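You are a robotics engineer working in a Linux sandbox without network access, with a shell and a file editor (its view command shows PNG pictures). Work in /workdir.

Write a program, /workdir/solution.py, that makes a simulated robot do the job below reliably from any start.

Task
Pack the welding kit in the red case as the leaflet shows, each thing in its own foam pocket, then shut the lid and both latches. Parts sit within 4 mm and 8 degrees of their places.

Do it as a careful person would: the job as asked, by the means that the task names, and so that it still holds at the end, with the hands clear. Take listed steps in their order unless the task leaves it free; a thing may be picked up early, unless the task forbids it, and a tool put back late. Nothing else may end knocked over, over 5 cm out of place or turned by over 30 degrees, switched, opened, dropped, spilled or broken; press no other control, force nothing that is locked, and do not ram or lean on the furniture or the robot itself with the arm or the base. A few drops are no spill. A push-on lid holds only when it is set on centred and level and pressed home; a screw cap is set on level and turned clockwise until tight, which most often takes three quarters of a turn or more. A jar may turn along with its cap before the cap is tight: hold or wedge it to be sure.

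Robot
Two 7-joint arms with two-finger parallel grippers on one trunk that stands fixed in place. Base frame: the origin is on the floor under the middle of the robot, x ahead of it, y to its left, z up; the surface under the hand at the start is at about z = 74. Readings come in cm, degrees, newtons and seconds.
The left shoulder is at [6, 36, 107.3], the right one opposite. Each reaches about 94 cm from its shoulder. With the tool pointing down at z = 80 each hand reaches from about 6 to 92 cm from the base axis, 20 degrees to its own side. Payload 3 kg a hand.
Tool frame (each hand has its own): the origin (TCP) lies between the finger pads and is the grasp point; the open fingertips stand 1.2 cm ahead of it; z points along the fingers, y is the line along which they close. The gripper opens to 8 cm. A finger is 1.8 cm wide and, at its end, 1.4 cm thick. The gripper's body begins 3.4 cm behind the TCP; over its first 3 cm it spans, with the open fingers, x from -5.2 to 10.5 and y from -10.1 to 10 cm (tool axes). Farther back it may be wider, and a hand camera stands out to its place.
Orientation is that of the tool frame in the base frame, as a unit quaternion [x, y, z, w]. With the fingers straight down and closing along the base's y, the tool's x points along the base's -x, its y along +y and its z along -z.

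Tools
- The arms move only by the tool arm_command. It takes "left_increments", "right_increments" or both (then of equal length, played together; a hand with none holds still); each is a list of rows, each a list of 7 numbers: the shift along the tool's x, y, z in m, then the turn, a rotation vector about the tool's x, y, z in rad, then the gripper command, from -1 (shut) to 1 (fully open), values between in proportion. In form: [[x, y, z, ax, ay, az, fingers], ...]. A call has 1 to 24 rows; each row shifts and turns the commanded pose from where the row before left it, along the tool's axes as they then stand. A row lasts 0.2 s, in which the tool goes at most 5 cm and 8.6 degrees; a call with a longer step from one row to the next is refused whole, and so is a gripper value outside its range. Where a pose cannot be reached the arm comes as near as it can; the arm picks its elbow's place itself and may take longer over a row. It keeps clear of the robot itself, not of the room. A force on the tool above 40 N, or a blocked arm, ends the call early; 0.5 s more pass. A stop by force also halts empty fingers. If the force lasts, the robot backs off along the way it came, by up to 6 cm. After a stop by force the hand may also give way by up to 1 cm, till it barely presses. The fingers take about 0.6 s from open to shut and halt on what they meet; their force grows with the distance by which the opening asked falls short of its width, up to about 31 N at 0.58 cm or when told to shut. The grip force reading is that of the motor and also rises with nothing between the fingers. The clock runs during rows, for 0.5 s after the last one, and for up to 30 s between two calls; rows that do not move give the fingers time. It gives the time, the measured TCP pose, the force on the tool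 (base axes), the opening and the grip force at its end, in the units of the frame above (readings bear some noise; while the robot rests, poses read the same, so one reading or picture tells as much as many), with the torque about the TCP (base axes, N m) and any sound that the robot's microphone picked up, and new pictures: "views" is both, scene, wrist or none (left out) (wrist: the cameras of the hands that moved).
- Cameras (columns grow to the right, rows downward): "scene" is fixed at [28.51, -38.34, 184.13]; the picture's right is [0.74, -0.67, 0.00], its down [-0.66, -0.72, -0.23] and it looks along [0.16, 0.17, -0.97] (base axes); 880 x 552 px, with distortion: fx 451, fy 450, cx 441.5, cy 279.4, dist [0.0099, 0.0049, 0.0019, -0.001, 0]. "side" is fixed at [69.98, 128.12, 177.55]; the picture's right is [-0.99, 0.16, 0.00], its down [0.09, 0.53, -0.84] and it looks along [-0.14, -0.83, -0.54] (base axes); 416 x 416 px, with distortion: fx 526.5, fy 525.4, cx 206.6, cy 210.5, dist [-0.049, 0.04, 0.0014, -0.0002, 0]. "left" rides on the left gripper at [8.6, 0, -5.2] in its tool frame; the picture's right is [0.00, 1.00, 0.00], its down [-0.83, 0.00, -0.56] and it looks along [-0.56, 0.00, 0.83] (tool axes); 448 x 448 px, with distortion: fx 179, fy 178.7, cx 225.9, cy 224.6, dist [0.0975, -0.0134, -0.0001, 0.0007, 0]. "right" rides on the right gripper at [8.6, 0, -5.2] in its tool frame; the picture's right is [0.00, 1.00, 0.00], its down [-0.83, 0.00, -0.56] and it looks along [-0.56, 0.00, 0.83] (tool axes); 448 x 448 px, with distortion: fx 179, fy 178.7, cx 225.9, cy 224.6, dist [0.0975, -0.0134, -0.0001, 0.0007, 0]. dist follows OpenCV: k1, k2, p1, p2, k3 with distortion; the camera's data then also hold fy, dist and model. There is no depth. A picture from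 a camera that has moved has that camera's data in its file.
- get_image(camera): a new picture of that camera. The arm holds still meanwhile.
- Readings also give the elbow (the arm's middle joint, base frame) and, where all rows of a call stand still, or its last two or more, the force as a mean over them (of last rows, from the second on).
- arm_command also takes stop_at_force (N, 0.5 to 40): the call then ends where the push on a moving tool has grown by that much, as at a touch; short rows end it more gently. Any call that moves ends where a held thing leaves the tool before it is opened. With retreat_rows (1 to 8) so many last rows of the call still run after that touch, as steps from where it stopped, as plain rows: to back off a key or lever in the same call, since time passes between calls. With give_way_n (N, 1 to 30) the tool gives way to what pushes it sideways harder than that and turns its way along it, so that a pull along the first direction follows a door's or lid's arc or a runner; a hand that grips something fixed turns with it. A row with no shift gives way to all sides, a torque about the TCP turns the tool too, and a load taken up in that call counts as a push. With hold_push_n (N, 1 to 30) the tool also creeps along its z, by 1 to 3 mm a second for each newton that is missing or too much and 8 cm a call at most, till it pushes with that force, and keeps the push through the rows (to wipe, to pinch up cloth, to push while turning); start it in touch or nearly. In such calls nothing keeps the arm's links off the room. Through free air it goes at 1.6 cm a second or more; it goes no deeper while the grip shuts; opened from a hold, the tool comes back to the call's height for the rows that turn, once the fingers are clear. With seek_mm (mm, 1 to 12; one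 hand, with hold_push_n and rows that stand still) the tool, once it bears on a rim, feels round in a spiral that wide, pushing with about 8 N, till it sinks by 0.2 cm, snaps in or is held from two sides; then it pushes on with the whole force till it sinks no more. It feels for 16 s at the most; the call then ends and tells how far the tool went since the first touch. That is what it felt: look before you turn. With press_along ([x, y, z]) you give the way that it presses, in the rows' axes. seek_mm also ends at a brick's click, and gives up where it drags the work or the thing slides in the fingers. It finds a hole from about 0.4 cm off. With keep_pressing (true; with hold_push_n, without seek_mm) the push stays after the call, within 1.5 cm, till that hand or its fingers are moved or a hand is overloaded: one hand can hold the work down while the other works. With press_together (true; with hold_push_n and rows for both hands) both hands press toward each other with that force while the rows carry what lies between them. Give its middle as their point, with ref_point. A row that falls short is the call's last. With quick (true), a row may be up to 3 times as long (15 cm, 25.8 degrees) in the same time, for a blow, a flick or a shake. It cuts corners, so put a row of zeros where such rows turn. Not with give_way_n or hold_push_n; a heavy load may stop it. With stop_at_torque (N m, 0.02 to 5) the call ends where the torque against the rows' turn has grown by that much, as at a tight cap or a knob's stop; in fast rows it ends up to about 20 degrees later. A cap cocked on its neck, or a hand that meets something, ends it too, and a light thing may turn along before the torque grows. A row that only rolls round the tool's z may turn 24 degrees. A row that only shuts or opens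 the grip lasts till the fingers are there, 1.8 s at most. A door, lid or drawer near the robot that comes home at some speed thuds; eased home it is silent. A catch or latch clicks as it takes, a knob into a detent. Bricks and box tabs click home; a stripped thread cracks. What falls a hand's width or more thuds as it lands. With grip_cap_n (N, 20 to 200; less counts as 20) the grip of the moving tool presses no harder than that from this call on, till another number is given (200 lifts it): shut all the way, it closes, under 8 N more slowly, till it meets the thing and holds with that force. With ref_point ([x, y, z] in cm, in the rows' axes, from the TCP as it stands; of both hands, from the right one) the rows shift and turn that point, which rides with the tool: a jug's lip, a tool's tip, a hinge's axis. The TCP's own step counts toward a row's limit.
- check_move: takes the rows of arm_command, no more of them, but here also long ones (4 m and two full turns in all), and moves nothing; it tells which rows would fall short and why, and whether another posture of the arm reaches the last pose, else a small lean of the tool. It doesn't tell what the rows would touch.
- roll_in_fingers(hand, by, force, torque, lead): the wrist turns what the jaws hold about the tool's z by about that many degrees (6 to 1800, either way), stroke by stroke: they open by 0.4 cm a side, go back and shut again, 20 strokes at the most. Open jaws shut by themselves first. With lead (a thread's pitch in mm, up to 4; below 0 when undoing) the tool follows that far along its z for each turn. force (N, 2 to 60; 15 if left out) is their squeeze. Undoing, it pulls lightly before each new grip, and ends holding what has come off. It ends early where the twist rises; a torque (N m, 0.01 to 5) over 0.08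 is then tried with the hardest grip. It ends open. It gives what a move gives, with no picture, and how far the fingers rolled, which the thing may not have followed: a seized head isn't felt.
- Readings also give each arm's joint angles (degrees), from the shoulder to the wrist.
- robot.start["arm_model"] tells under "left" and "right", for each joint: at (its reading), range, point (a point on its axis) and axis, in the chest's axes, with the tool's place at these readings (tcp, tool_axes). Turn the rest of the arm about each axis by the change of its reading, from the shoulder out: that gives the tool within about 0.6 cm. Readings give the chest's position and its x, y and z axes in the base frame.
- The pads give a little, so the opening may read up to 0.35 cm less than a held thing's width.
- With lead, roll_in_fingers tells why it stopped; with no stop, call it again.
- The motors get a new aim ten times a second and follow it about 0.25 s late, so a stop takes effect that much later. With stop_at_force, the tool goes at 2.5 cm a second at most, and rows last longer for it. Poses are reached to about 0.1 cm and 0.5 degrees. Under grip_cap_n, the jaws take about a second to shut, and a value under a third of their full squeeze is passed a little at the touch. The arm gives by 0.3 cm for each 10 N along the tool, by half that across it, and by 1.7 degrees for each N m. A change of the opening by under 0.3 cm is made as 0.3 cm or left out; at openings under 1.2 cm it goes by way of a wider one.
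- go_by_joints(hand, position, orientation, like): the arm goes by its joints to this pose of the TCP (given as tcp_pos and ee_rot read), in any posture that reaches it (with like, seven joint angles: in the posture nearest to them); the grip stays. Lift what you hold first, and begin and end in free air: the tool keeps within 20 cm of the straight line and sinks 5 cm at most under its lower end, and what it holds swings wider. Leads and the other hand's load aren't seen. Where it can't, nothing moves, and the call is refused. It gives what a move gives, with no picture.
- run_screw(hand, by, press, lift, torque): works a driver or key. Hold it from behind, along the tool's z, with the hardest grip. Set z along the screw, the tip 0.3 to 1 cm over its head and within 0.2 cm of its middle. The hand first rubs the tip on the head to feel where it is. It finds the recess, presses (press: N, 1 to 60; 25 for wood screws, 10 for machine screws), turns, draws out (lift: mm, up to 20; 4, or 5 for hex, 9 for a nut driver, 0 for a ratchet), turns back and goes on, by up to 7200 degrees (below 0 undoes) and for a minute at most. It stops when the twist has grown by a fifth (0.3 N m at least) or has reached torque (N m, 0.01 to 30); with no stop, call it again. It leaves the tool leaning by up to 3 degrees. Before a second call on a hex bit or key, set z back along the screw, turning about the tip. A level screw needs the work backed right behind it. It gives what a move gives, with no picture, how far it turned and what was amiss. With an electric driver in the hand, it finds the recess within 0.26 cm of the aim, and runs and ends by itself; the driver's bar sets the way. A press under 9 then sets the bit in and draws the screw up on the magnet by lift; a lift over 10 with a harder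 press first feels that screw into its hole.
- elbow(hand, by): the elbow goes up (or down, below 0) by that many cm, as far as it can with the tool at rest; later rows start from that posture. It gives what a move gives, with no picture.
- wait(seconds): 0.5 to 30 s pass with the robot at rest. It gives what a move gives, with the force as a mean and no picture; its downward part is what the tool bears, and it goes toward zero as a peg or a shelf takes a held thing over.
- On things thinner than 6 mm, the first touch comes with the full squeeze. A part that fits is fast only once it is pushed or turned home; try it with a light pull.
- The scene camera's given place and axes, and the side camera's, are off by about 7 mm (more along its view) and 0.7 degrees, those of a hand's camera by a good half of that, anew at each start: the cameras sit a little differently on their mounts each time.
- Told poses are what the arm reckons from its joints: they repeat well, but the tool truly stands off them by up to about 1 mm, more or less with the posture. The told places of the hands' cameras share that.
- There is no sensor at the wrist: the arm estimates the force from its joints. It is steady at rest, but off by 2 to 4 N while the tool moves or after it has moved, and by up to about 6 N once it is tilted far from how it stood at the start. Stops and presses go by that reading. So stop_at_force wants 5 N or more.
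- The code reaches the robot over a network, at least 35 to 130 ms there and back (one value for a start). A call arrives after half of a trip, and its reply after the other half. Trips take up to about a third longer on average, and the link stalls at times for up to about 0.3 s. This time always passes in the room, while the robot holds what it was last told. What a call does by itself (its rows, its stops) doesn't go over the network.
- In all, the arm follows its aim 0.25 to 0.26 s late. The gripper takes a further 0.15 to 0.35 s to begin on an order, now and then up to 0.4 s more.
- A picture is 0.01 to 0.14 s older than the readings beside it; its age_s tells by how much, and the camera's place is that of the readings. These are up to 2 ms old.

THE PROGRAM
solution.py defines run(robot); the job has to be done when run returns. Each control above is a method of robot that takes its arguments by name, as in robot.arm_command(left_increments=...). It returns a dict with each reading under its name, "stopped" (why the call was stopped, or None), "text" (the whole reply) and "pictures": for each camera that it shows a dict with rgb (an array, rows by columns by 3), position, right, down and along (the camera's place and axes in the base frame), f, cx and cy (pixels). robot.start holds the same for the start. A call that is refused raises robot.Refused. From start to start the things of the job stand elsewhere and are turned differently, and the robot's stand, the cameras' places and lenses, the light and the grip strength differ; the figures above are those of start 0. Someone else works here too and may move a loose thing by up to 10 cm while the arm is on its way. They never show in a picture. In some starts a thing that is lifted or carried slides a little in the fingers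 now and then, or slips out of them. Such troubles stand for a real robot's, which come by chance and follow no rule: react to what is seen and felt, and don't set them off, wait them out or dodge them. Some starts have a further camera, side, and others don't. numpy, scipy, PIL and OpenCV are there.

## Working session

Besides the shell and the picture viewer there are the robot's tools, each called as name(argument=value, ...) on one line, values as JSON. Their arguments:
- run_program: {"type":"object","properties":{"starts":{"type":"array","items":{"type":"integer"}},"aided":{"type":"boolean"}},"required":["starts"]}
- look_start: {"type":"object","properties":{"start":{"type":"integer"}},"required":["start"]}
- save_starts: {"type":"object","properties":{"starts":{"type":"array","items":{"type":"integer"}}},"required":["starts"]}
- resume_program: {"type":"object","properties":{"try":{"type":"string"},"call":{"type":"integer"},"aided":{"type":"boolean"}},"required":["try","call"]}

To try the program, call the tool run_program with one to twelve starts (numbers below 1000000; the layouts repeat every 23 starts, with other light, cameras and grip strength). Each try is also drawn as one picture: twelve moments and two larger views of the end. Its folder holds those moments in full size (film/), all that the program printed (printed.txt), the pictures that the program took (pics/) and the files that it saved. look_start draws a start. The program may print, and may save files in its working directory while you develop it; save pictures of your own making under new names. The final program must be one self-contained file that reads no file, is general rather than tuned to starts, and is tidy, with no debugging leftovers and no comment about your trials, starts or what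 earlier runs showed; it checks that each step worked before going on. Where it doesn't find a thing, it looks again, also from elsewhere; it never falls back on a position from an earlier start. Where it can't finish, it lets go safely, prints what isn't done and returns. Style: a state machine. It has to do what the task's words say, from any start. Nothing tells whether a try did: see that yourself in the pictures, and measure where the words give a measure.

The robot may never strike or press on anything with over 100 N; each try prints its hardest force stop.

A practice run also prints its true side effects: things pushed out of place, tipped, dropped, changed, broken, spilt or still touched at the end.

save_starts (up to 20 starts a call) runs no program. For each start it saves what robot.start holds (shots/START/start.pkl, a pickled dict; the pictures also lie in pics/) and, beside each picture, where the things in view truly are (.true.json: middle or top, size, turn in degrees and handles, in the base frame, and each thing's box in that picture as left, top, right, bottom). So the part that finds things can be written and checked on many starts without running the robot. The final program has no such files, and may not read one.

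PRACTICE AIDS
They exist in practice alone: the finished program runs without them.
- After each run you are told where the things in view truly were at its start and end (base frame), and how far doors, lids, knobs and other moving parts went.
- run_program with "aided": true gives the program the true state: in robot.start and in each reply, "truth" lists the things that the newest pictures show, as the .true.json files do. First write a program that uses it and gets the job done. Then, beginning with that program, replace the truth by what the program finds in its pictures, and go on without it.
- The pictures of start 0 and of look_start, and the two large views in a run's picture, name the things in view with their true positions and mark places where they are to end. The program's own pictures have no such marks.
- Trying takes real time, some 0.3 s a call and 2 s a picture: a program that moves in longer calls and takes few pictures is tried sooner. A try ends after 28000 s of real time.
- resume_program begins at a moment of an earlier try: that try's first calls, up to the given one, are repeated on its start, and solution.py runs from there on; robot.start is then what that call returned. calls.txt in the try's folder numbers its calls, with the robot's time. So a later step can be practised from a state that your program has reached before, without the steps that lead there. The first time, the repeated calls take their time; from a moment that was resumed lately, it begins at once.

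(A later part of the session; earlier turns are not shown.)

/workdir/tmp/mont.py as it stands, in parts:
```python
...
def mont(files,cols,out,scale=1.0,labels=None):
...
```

```bash
cd /workdir; ls; ls runs; ls runs/008_start12 runs/008_start12/pics; cat dev/xlib.py; cat dev/e5.py
```

```text
dev
pics
runs
shots
solution.py
start0
tmp
003_start1
004_start12
005_start12
006_start12
007_start12
008_start12
runs/008_start12:
calls.txt
film
film.png
pics
printed.txt
solution.py

runs/008_start12/pics:
000_left.json
000_left.png
000_right.json
000_right.png
000_scene.json
000_scene.png
000_side.json
000_side.png
004_right.json
004_right.png
006_right.json
006_right.png
010_right.json
010_right.png
015_right.json
015_right.png
019_right.json
019_right.png
020_right.json
020_right.png
021_right.json
021_right.png
023_right.json
023_right.png
024_right.json
024_right.png
025_right.json
025_right.png
027_right.json
027_right.png
027_scene.json
027_scene.png
import numpy as np, cv2, json, pickle, time
from scipy.spatial.transform import Rotation as Rot
DOWN=np.array([[-1.,0,0],[0,1,0],[0,0,-1]])
def rz(d): return Rot.from_euler('z',d,degrees=True).as_matrix()
def ry(d): return Rot.from_euler('y',d,degrees=True).as_matrix()
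def rx(d): return Rot.from_euler('x',d,degrees=True).as_matrix()
class X:
    def __init__(s,robot):
        s.r=robot; s.last=dict(robot.start); s.g={h:(robot.start[h+'_width']/4-1) for h in('left','right')}
    def pose(s,h):
        return np.array(s.last[h+'_tcp_pos'],float),Rot.from_quat(s.last[h+'_ee_rot']).as_matrix()
    def rows(s,h,wps,step=4.8,ang=8.2):
        p,R=s.pose(h); out=[]
        for w in wps:
            q=p if w[0] is None else np.array(w[0],float); S=R if w[1] is None else w[1]
            if len(w)>2 and w[2] is not None: s.g[h]=w[2]
            rv=Rot.from_matrix(R.T@S).as_rotvec()
            n=max(1,int(np.ceil(max(np.linalg.norm(q-p)/step,np.degrees(np.linalg.norm(rv))/ang))))
            for k in range(n):
                Rk=R@Rot.from_rotvec(rv*k/n).as_matrix()
                out.append(list(Rk.T@(q-p)/n/100)+list(rv/n)+[float(np.clip(s.g[h],-1,1))])
            p,R=q,S
        return out
    def go(s,h,*wps,views=None,step=4.8,ang=8.2,say=True,**kw):
        rows=s.rows(h,wps,step,ang)
        while rows:
            a,rows=rows[:24],rows[24:]
            k=dict(kw)
            if views and not rows: k['views']=views
            r=s.r.arm_command(**{h+'_increments':a},**k); s.last.update(r)
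            if r['stopped']: break
        if say: s.say(h,r)
        return r
    def say(s,h,r):
        print(f"t{r['time']:.1f}",h,r[h+'_tcp_pos'],r[h+'_ee_rot'],'F',r[h+'_contact_force'],'w',r[h+'_width'],r[h+'_gripper_force'],'q',r[h+'_joint angles'],r['stopped'] or '',r.get('sound',''))
CAMP=np.array([8.6,0,-5.2]); CAMA=np.array([-.5635,0,.8261]); CAMD=np.array([-.8261,0,-.5635])
def ori(yaw=0,tilt=0,roll=0): return rz(yaw)@ry(tilt)@rx(roll)@DOWN
def aim(target,dist,R,up=15):
    a=np.cos(np.radians(up))*CAMA-np.sin(np.radians(up))*CAMD
    return np.array(target,float)-dist*(R@a)-R@CAMP,R
def run(robot):
    x=X(robot); C=np.array([46.679,-9.084,76.171])
    x.go('left',([40,50,115],DOWN))
    x.go('right',([45,-20,112],DOWN))
    def flap(th,r=28.2,n=1.55,tilt=-10,v=-11.05):
        t=np.radians(th)
        return C+[12-r*np.cos(t)+n*np.sin(t),v,1+r*np.sin(t)+n*np.cos(t)],ori(0,tilt)
    x.go('right',flap(105,33)+(0.3,))
    x.go('right',flap(105),views='wrist',stop_at_force=8)
    x.go('right',(None,None,-1),views='wrist',grip_cap_n=20)
    for th in (90,75,60,45,30,15,5,2,0):
        x.go('right',*[flap(t) for t in ((th+10,th+5,th) if th>10 else (th,))],step=1,ang=3,views='wrist' if th in(60,15,0) else None,stop_at_force=15)
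        print(th,x.last['right_ft_torque'],[l for l in x.last['text'].split('\n') if 'heard' in l])
    x.go('right',(None,None,.5),views='wrist')
    x.go('right',(x.pose('right')[0]+[0,0,10],None),views='wrist')
    x.go('right',(C+[-14,-11,14],ori(0,0)),views='wrist')
    x.go('right',(C+[-14,-2,12],ori(-90,-10)),views='wrist')
    x.go('right',(C+[-14,-18,12],ori(90,-10)),views='wrist')
    x.go('right',(C+[-18,-11,14],ori(0,-30)),views='both')
```

```bash
cd /workdir; cat tmp/geo.py tmp/mont.py tmp/foamcal.py tmp/ov.py; head -60 runs/008_start12/printed.txt
```

```text
import numpy as np, cv2, json, pickle
class Cam:
    def __init__(s,d,rgb=None):
        s.p=np.array(d['position'],float); s.R=np.array([d['right'],d['down'],d['along']],float)
        u,_,vt=np.linalg.svd(s.R); s.R=u@vt
        s.K=np.array([[d['f'],0,d['cx']],[0,d.get('fy',d['f']),d['cy']],[0,0,1.]]); s.dist=np.array(d.get('dist',[0]*5),float)
        s.rgb=d.get('rgb',rgb)
    @staticmethod
    def load(png):
        return Cam(json.load(open(png[:-4]+'.json')),cv2.imread(png)[:,:,::-1].copy())
    def proj(s,P):
        P=np.asarray(P,float); Q=(P-s.p)@s.R.T
        x=Q[...,0]/Q[...,2]; y=Q[...,1]/Q[...,2]; r=x*x+y*y; k1,k2,p1,p2,k3=s.dist
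        f=1+k1*r+k2*r*r+k3*r**3
        xd=x*f+2*p1*x*y+p2*(r+2*x*x); yd=y*f+p1*(r+2*y*y)+2*p2*x*y
        return np.stack([s.K[0,0]*xd+s.K[0,2],s.K[1,1]*yd+s.K[1,2]],-1)
    def ray(s,uv):
        uv=np.asarray(uv,float); n=cv2.undistortPointsIter(uv.reshape(-1,1,2),s.K,s.dist,None,None,(3,50,1e-9)).reshape(-1,2)
        d=np.c_[n,np.ones(len(n))]@s.R; d/=np.linalg.norm(d,axis=1)[:,None]
        return d.reshape(uv.shape[:-1]+(3,))
    def onz(s,uv,z):
        d=s.ray(uv); return s.p+d*((z-s.p[2])/d[...,2])[...,None]
    def ortho(s,o,ex,ey,w,h,res):
        g=np.mgrid[0:h,0:w].astype(float); P=np.asarray(o,float)+g[1][...,None]*res*np.asarray(ex,float)+g[0][...,None]*res*np.asarray(ey,float)
        uv=s.proj(P).astype(np.float32); Q=(P-s.p)@s.R.T
        bad=(Q[...,2]<=0)|((Q[...,0]**2+Q[...,1]**2)/Q[...,2]**2>3.2); uv[bad]=-100
        return cv2.remap(s.rgb,uv[...,0],uv[...,1],cv2.INTER_CUBIC)
def tri(obs):
    A=np.zeros((3,3));b=np.zeros(3)
    for c,uv in obs:
        d=c.ray(np.array(uv,float)); M=np.eye(3)-np.outer(d,d); A+=M;b+=M@c.p
    return np.linalg.solve(A,b)
import copy
from scipy.spatial.transform import Rotation as Rot
def corr(c,v):
    d=copy.copy(c); d.p=c.p+c.R.T@v[:3]; d.R=Rot.from_rotvec(np.radians(v[3:6])).as_matrix()@c.R; return d
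def grid(o,x0,y0,dx,dy,ppc,step=2):
    o=o.copy(); H,W=o.shape[:2]
    for k in range(-200,200,step):
        u=int(round((k-x0)*dx*ppc)); w=int(round((k-y0)*dy*ppc))
        if 0<=u<W: cv2.line(o,(u,0),(u,8),(0,255,255),1); cv2.putText(o,str(k),(u-8,22),0,.45,(0,255,255))
        if 0<=w<H: cv2.line(o,(0,w),(8,w),(0,255,255),1); cv2.putText(o,str(k),(10,w+4),0,.45,(0,255,255))
    return o
import sys,cv2,numpy as np
def mont(files,cols,out,scale=1.0,labels=None):
    ims=[cv2.imread(f) if isinstance(f,str) else f for f in files]
    ims=[cv2.resize(i,None,fx=scale,fy=scale,interpolation=cv2.INTER_CUBIC if scale>1 else cv2.INTER_AREA) for i in ims]
    h=max(i.shape[0] for i in ims); w=max(i.shape[1] for i in ims)
    rows=(len(ims)+cols-1)//cols
    M=np.zeros((rows*h,cols*w,3),np.uint8)
    for k,i in enumerate(ims):
        r,c=divmod(k,cols); M[r*h:r*h+i.shape[0],c*w:c*w+i.shape[1]]=i
        if labels: cv2.putText(M,str(labels[k]),(c*w+4,r*h+16),0,0.5,(0,255,255),1)
    cv2.imwrite(out,M)
import sys; sys.path.insert(0,'/workdir/tmp')
from geo import *; from mont import *
from scipy.optimize import least_squares
from scipy.ndimage import map_coordinates
CIR=[(2.98,16.055,1.5),(2.98,12.25,1.5),(-3.23,15.845,1.638),(-3.23,10.54,1.94),(-3.225,4.433,2.343),(-8.632,15.84,1.638),(-8.632,10.535,1.94),(-8.627,4.433,2.343),(2.185,-12.785,.39),(2.185,-14.988,.39),(2.185,-17.19,.39)]
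def rect(u0,u1,v0,v1): return [(u1,v1),(u1,v0),(u0,v0),(u0,v1)]
POL=[rect(-10.71,-.54,-1.85,-.08),rect(-3.085,-.96,-12.335,-4.21),rect(-9.88,-7.755,-12.335,-4.21),rect(5.01,10.18,-17.58,-12.4),
[(-1.74,-15.39),(-1.74,-17.16),(-9.09,-17.16),(-9.09,-15.39),(-5.88,-15.39),(-5.88,-4.87),(-4.99,-4.87),(-4.99,-15.39)],
[(9.9,18.22),(9.9,11.07),(10.41,11.07),(10.41,8.95),(10.81,8.95),(10.81,3.9),(9.92,3.9),(9.92,-7.86),(8.86,-7.86),(8.86,-11.26),(3.51,-11.26),(3.51,-9.76),(.46,-9.76),(.46,2.91),(3.81,2.91),(3.81,-7.78),(6.05,-7.78),(6.05,3.9),(.19,3.9),(.19,10.33),(5.56,10.33),(5.56,11.07),(6.07,11.07),(6.07,18.22)]]
P=[];N=[]
for x,y,r in CIR:
    n=max(10,int(r*20)); a=np.arange(n)*2*np.pi/n; d=np.c_[np.cos(a),np.sin(a)]; P.append([x,y]+r*d);N.append(d)
for p in POL:
    p=np.array(p)
    for a,b in zip(p,np.roll(p,-1,0)):
        L=np.linalg.norm(b-a)
        if L<.8: continue
        t=(b-a)/L; s=np.arange(.25,L-.2,.3); P.append(a+s[:,None]*t); N.append(np.tile([-t[1],t[0]],(len(s),1)))
Q=np.vstack(P);N=np.vstack(N)
def world(P,pose):
    c,s=np.cos(np.radians(pose[3])),np.sin(np.radians(pose[3]))
    return np.c_[pose[0]+c*P[:,0]-s*P[:,1],pose[1]+s*P[:,0]+c*P[:,1],pose[2]+(P[:,2] if P.shape[1]>2 else np.zeros(len(P)))]
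def cal(cams,pose,fix=False):
    G=[cv2.GaussianBlur(c.rgb.astype(np.float32).mean(2),(0,0),.6) for c in cams]; x=np.r_[np.zeros(6),pose]; pose0=np.array(pose)
    for it,rng in enumerate((10,10,8,6,6,4,4,3,3,2,1.5)):
        v,pose=x[:6],x[6:]; M=[]
        for c,g in zip(cams,G):
            c=corr(c,v); W=world(Q,pose); uv=c.proj(W); T=np.c_[-N[:,1],N[:,0]]
            t=c.proj(world(Q+T*.01,pose))-uv; t/=np.linalg.norm(t,axis=1)[:,None]; nn=np.c_[t[:,1],-t[:,0]]
            nn*=np.sign(((c.proj(world(Q+N*.01,pose))-uv)*nn).sum(1))[:,None]
            s=np.arange(-rng-.75,rng+.76,.25); pr=0
            for o in(-1,0,1): S=uv[:,None]+s[None,:,None]*nn[:,None]+o*t[:,None]; pr=pr+map_coordinates(g,[S[...,1],S[...,0]],order=3)/3
            d=pr[:,4:]-pr[:,:-4]; sc=s[2:-2]; k=d[:,1:-1].argmax(1)+1; r=np.arange(len(k)); a,b,e=d[r,k-1],d[r,k],d[r,k+1]
            ok=(b>a)&(b>e)&(b>3)&(uv[:,1]<265)&(uv.min(1)>6)&(uv[:,0]<442)&((W-c.p)@c.R[2]>3)
            pos=sc[k]+.25*.5*(a-e)/(a-2*b+e-1e-9); M.append((ok,(uv+pos[:,None]*nn)[ok],nn[ok]))
        def res(x):
            return np.concatenate([((corr(c,x[:6]).proj(world(Q[ok],x[6:]))-m)*nn).sum(1)/.3 for c,(ok,m,nn) in zip(cams,M)]+[(x[6:]-pose0)*(3000 if fix else .1),x[:6]*3])
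        r=least_squares(res,x,loss='soft_l1'); x=r.x
    print(sum(m[0].sum() for m in M),np.median(abs(r.fun))*.3,x.round(3)); return x
POSE12=[46.679,-9.084,76.171,-0.177]
VR=np.array([-.162,-.044,.155,.269,-.009,-.001])
if __name__=='__main__':
    cams=[Cam.load(f'runs/005_start12/pics/{i}_left.png') for i in ('033','035','036','041','045')]
    cal(cams,POSE12,True); cal(cams,POSE12)
import sys; sys.path.insert(0,'/workdir/tmp')
from foamcal import *
def box(lo,hi,T=None):
    import itertools
    V=np.array(list(itertools.product(*zip(lo,hi))),float)
    if T is not None: V=T(V)
    return [(V[i],V[j]) for i in range(8) for j in range(i) if bin(i^j).count('1')==1]
def draw(c,segs,pose,crop=None,sc=2,col=(0,255,255)):
    x0,y0,x1,y1=crop or (0,0,c.rgb.shape[1],c.rgb.shape[0])
    im=cv2.resize(c.rgb[y0:y1,x0:x1,::-1],None,fx=sc,fy=sc,interpolation=cv2.INTER_CUBIC)
    for a,b in segs:
        W=world(a+np.linspace(0,1,30)[:,None]*(b-a),pose); Qc=(W-c.p)@c.R.T; ok=(Qc[:,2]>1)&(np.hypot(Qc[:,0],Qc[:,1])/Qc[:,2]<1.8)
        uv=((c.proj(W)-[x0,y0]+.5)*sc-.5)
        for k in range(29):
            if ok[k] and ok[k+1] and k%2==0: cv2.line(im,tuple((uv[k]*16).astype(int)),tuple((uv[k+1]*16).astype(int)),col,1,cv2.LINE_AA,4)
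    return im
def lidT(ang,h=(12.0,0,1.0)):
    R=Rot.from_euler('y',ang,degrees=True).as_matrix(); h=np.array(h); return lambda V:(V-h)@R.T+h
def R_(run,i): return corr(Cam.load(f'/workdir/runs/{run}/pics/{i:03d}_right.png'),VR)
def tocase(P,pose=POSE12):
    c,s=np.cos(np.radians(pose[3])),np.sin(np.radians(pose[3])); d=P-pose[:3]; return np.array([c*d[0]+s*d[1],-s*d[0]+c*d[1],d[2]])
t2.0 left [39.97, 50.05, 114.98] [0.001, 1.0, -0.002, 0.001] F [-0.2, -0.5, -1.7] w 8.0 0.0 q [-4.6, -36.1, -14.6, 140.1, -8.6, 75.2, -14.4]  
t3.4 right [45.0, -20.05, 111.98] [0.001, 1.0, 0.0, 0.003] F [0.6, -0.4, -0.6] w 8.0 0.0 q [12.4, -24.6, 8.8, 136.4, 3.8, 67.7, 19.1]  
t5.0 right [68.67, -20.06, 108.58] [0.001, 0.997, -0.002, 0.082] F [-0.1, -1.9, -1.6] w 5.2 0.1 q [8.4, 11.9, 6.9, 103.5, -5.0, 55.8, 17.7]  
t7.4 right [67.51, -20.1, 103.94] [-0.004, 0.996, 0.0, 0.088] F [-0.4, -0.6, 0.9] w 5.2 0.1 q [8.5, 11.9, 6.9, 110.7, -5.3, 47.9, 18.0]  
t9.2 right [67.51, -20.11, 103.96] [-0.003, 0.996, 0.003, 0.091] F [-0.3, -0.8, 1.1] w 2.99 18.0 q [8.4, 11.7, 6.9, 111.1, -5.2, 47.1, 17.9]  
t12.8 right [60.26, -20.09, 105.44] [0.001, 0.996, 0.0, 0.089] F [3.1, 0.4, 1.0] w 2.99 17.9 q [9.2, -0.6, 7.7, 124.6, -4.0, 46.3, 19.6]  
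90 [0.1, 0.21, 0.06] []
t16.4 right [52.83, -20.09, 104.88] [0.001, 0.996, -0.001, 0.087] F [2.5, 2.0, 1.3] w 2.99 17.3 q [10.6, -12.1, 8.9, 138.2, -2.2, 44.3, 21.0]  
75 [0.11, 0.25, 0.13] []
t19.9 right [45.86, -20.07, 102.35] [0.001, 0.996, -0.001, 0.088] F [-1.9, 3.5, 3.0] w 2.99 18.0 q [12.6, -21.6, 10.3, 151.4, -0.3, 40.7, 22.9]  
60 [0.13, -0.16, 0.02] []
t23.5 right [39.77, -20.14, 98.14] [-0.001, 0.996, 0.001, 0.086] F [1.7, 7.0, 1.1] w 2.99 17.8 q [15.5, -27.8, 12.1, 163.4, 2.3, 35.0, 24.7]  
45 [0.0, 0.16, 0.08] []
t27.0 right [35.08, -20.25, 92.58] [-0.001, 0.996, 0.002, 0.086] F [5.5, 4.3, -4.1] w 2.99 17.8 q [18.1, -27.3, 14.9, 173.2, 4.3, 24.9, 28.0]  
30 [0.09, 0.13, 0.13] []
t30.5 right [31.85, -20.2, 86.03] [-0.001, 0.996, -0.003, 0.085] F [4.1, -0.5, -2.9] w 2.99 18.1 q [-16.4, -24.3, 70.9, 173.6, 59.2, 17.3, -3.4]  
15 [0.05, -0.11, 0.25] []
t33.7 right [30.76, -20.19, 81.19] [0.0, 0.996, 0.002, 0.089] F [3.7, -2.9, -1.9] w 2.99 17.6 q [-42.9, -31.7, 106.2, 167.5, 95.0, 21.1, -27.5]  
5 [-0.16, -0.05, 0.21] []
t34.9 right [30.58, -20.15, 79.92] [0.0, 0.996, -0.001, 0.089] F [5.7, -4.0, 3.4] w 2.99 17.7 q [-46.8, -34.6, 111.6, 166.1, 100.0, 22.6, -30.2]  
2 [-0.16, -0.03, 0.05] []
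t35.9 right [30.59, -20.11, 78.76] [0.001, 0.996, 0.001, 0.089] F [8.8, -2.1, 7.4] w 2.99 18.3 q [-49.7, -37.5, 115.4, 164.7, 104.6, 24.6, -33.0]  
0 [0.05, -0.12, 0.16] []
t37.7 right [30.59, -20.11, 78.75] [0.001, 0.996, 0.001, 0.088] F [0.1, -0.2, 0.1] w 5.98 0.0 q [-49.7, -37.6, 115.3, 164.7, 104.6, 24.7, -33.0]  
t39.1 right [30.38, -20.01, 88.55] [0.001, 0.996, -0.002, 0.085] F [-1.3, -0.3, -1.0] w 5.98 0.0 q [-15.9, -54.5, 78.1, 173.7, 75.6, 46.4, -9.5]  
t40.1 right [32.69, -20.1, 90.19] [-0.001, 1.0, 0.003, -0.001] F [0.2, -0.5, -1.7] w 5.98 0.1 q [-27.6, -50.3, 71.9, 166.4, 62.7, 55.8, -12.1]  
t43.1 right [32.72, -11.07, 88.14] [0.707, 0.702, -0.064, 0.063] F [1.6, 0.0, 0.0] w 5.98 0.1 q [-34.5, -66.5, 89.1, 151.5, 66.5, 69.7, 90.3]  
t44.9 right [32.76, -14.93, 88.19] [0.912, 0.4, -0.08, 0.036] F [0.4, -0.9, -1.1] w 5.98 0.1 q [-40.7, -88.7, 86.6, 152.7, 77.5, 95.2, 118.8]  
t48.5 right [29.69, -18.71, 89.65] [0.278, 0.933, -0.025, 0.227] F [-2.1, -0.8, -0.2] w 5.98 0.0 q [-3.0, -98.6, 99.7, 173.8, 88.9, 73.9, 37.3]  
```

```bash
cd /workdir; python -c "
import sys; sys.path.insert(0,'tmp')
from mont import *
ids=[4,6,10,15,19,20,21,23,24,25,27]
mont([f'runs/008_start12/pics/{i:03d}_right.png' for i in ids],4,'tmp/m.png',1.0,ids)"
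```

```text
(no output)
```

View /workdir/tmp/m.png

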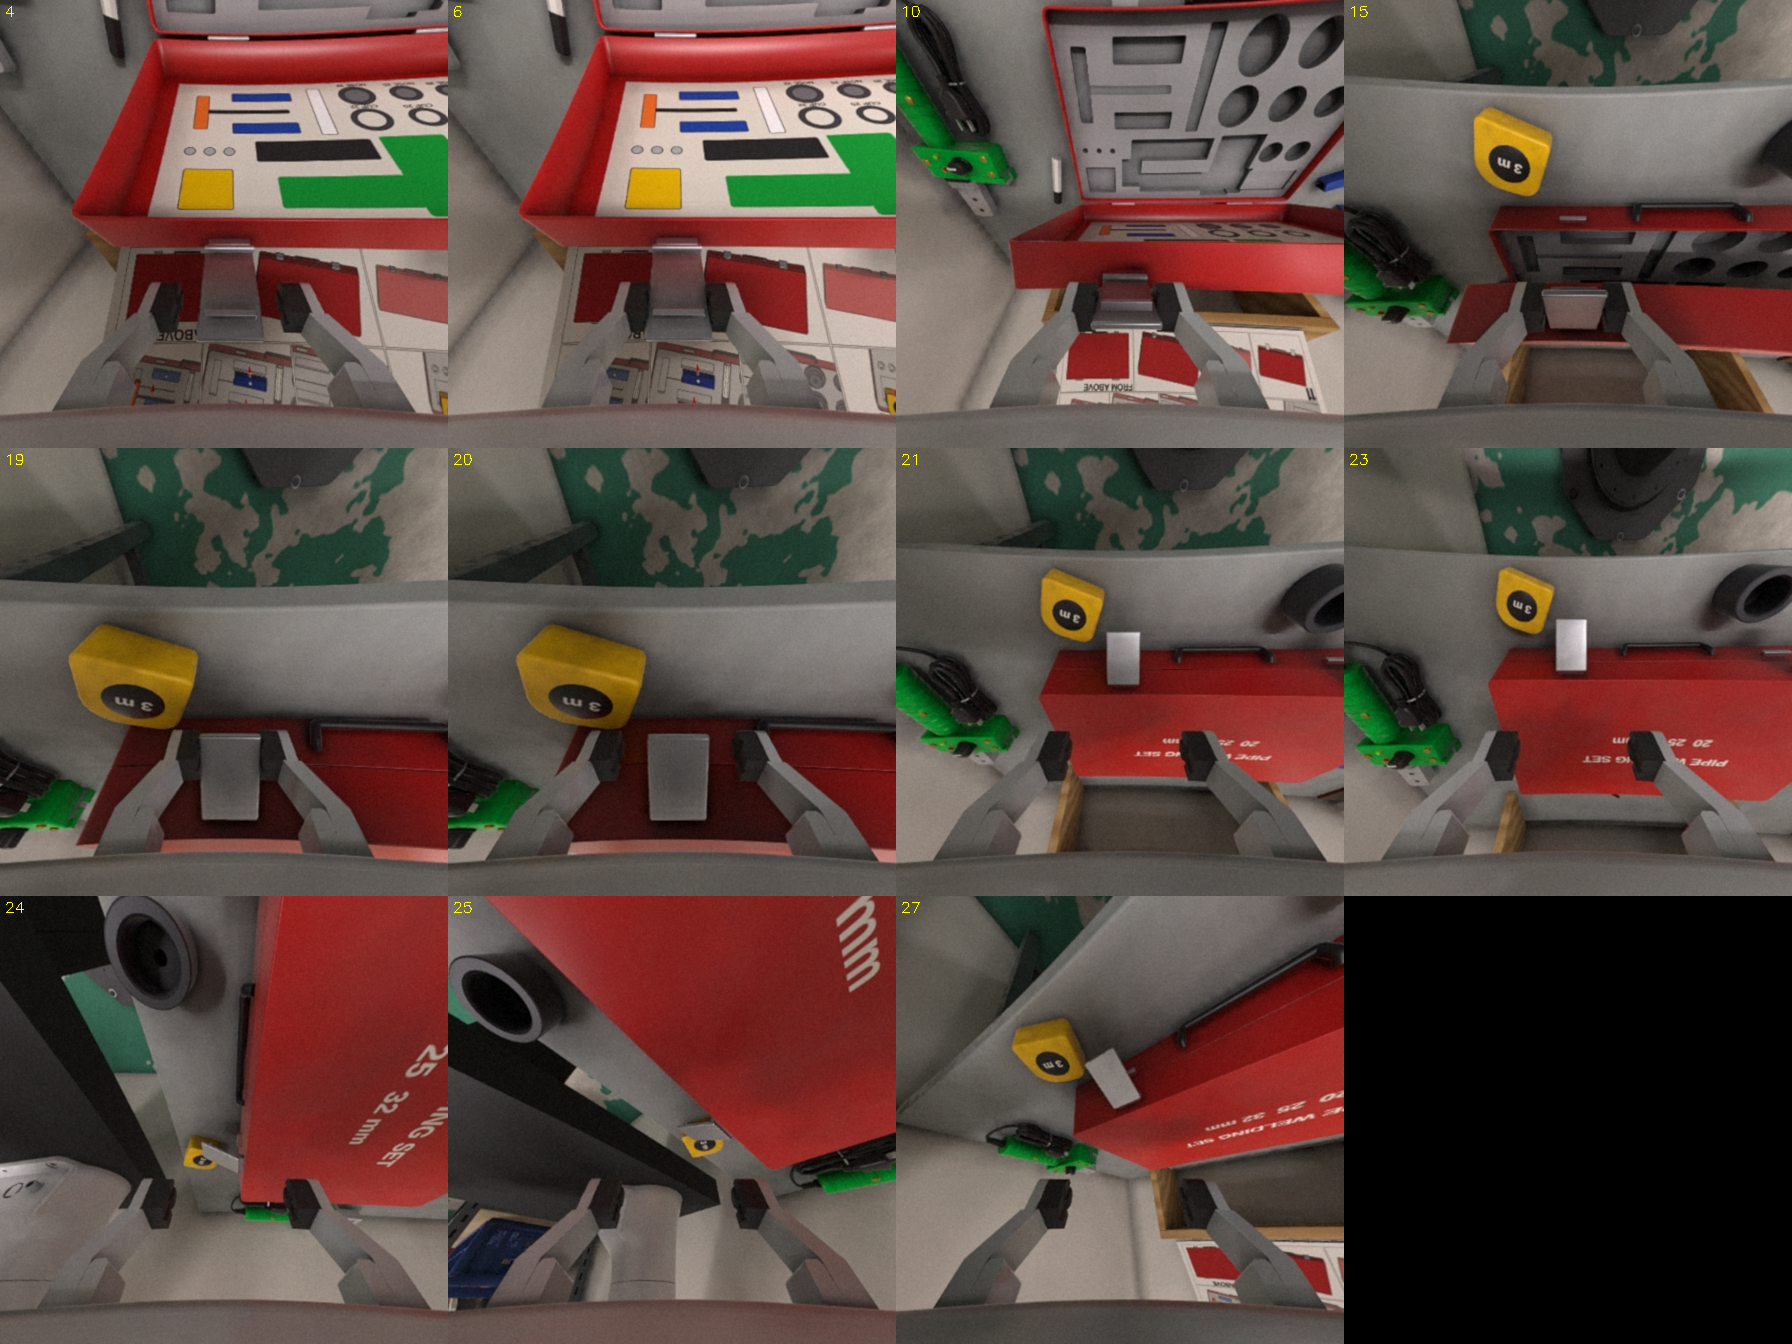

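View /workdir/runs/008_start12/film.png

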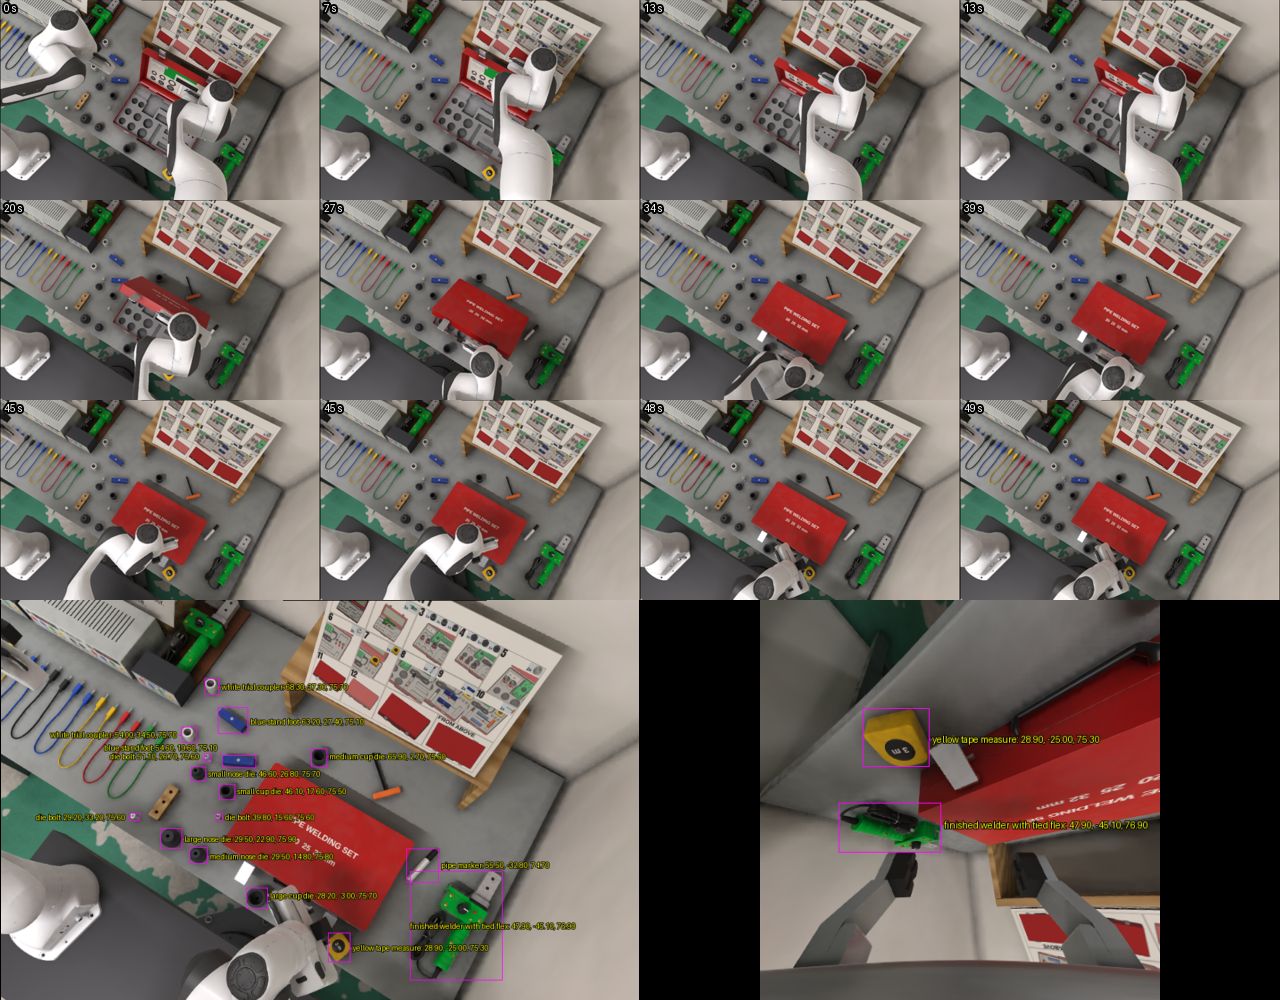

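```bash
cd /workdir; ls runs/005_start12/pics | grep png | tr '\n' ' '; python -c "
import sys; sys.path.insert(0,'tmp')
from mont import *
ids=[0,1,2,3,4,5,6,7,8,9,10,11]
mont([f'shots/{i}/pics/000_left.png' for i in ids],4,'tmp/m.png',1.0,ids)"; ls shots/0/pics; cat shots/0/pics/000_scene.true.json | head -c 1500
```

```text
000_left.png 000_right.png 000_scene.png 000_side.png 003_right.png 004_right.png 006_right.png 007_right.png 008_right.png 009_right.png 011_right.png 012_right.png 015_right.png 016_right.png 017_right.png 018_right.png 020_right.png 021_right.png 024_right.png 027_right.png 028_right.png 029_right.png 033_left.png 035_left.png 036_left.png 037_left.png 040_left.png 041_left.png 045_left.png 047_left.png 000_left.json
000_left.png
000_left.true.json
000_right.json
000_right.png
000_right.true.json
000_scene.json
000_scene.png
000_scene.true.json
000_side.json
000_side.png
000_side.true.json
{"time_s": 0.0, "things": [{"name": "finished welder with tied flex", "centre": [44.7, -55.5, 76.9], "size": [29.2, 10.4, 5.8], "yaw": 179.0, "tilt": 0, "foot_top_z": [74.0, 79.9], "box": [481, 359, 592, 450]}, {"name": "small cup die", "centre": [54.6, 12.8, 75.5], "size": [3.2, 3.2, 3.1], "yaw": -18.0, "tilt": 0, "foot_top_z": [74.0, 77.1]}, {"name": "small nose die", "centre": [27.8, 17.7, 75.7], "size": [3.2, 3.2, 3.5], "yaw": 136.0, "tilt": 0, "foot_top_z": [74.0, 77.5], "box": [272, 219, 287, 233]}, {"name": "medium cup die", "centre": [68.0, 7.4, 75.6], "size": [3.8, 3.8, 3.2], "yaw": 143.0, "tilt": 0, "foot_top_z": [74.0, 77.2], "box": [417, 145, 428, 163]}, {"name": "medium nose die", "centre": [30.3, 6.5, 75.8], "size": [3.8, 3.8, 3.6], "yaw": 162.0, "tilt": 0, "foot_top_z": [74.0, 77.6], "box": [307, 243, 324, 259]}, {"name": "large cup die", "centre":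 [65.6, 23.6, 75.7], "size": [4.6, 4.6, 3.4], "yaw": -96.0, "tilt": 0, "foot_top_z": [74.0, 77.4], "box": [367, 108, 386, 131]}, {"name": "large nose die", "centre": [37.2, 8.1, 75.9], "size": [4.6, 4.6, 3.8], "yaw": -159.0, "tilt": 0, "foot_top_z": [74.0, 77.8], "box": [322, 218, 343, 238]}, {"name": "die bolt", "centre": [28.9, -8.3, 75.6], "size": [1.3, 1.3, 3.3], "yaw": -85.0, "tilt": 0, "foot_top_z": [74.0, 77.3], "box": [345, 292, 352, 300]}, {"name": "die bolt", "centre": [32.8, 21.6, 75.6], "size": [1.3, 1.3, 3.3], "yaw": -173.0, "tilt": 0, "foot_top_z": [74.0, 77.3], "box": [280, 197, 287, 205]}, {"name": "di
```

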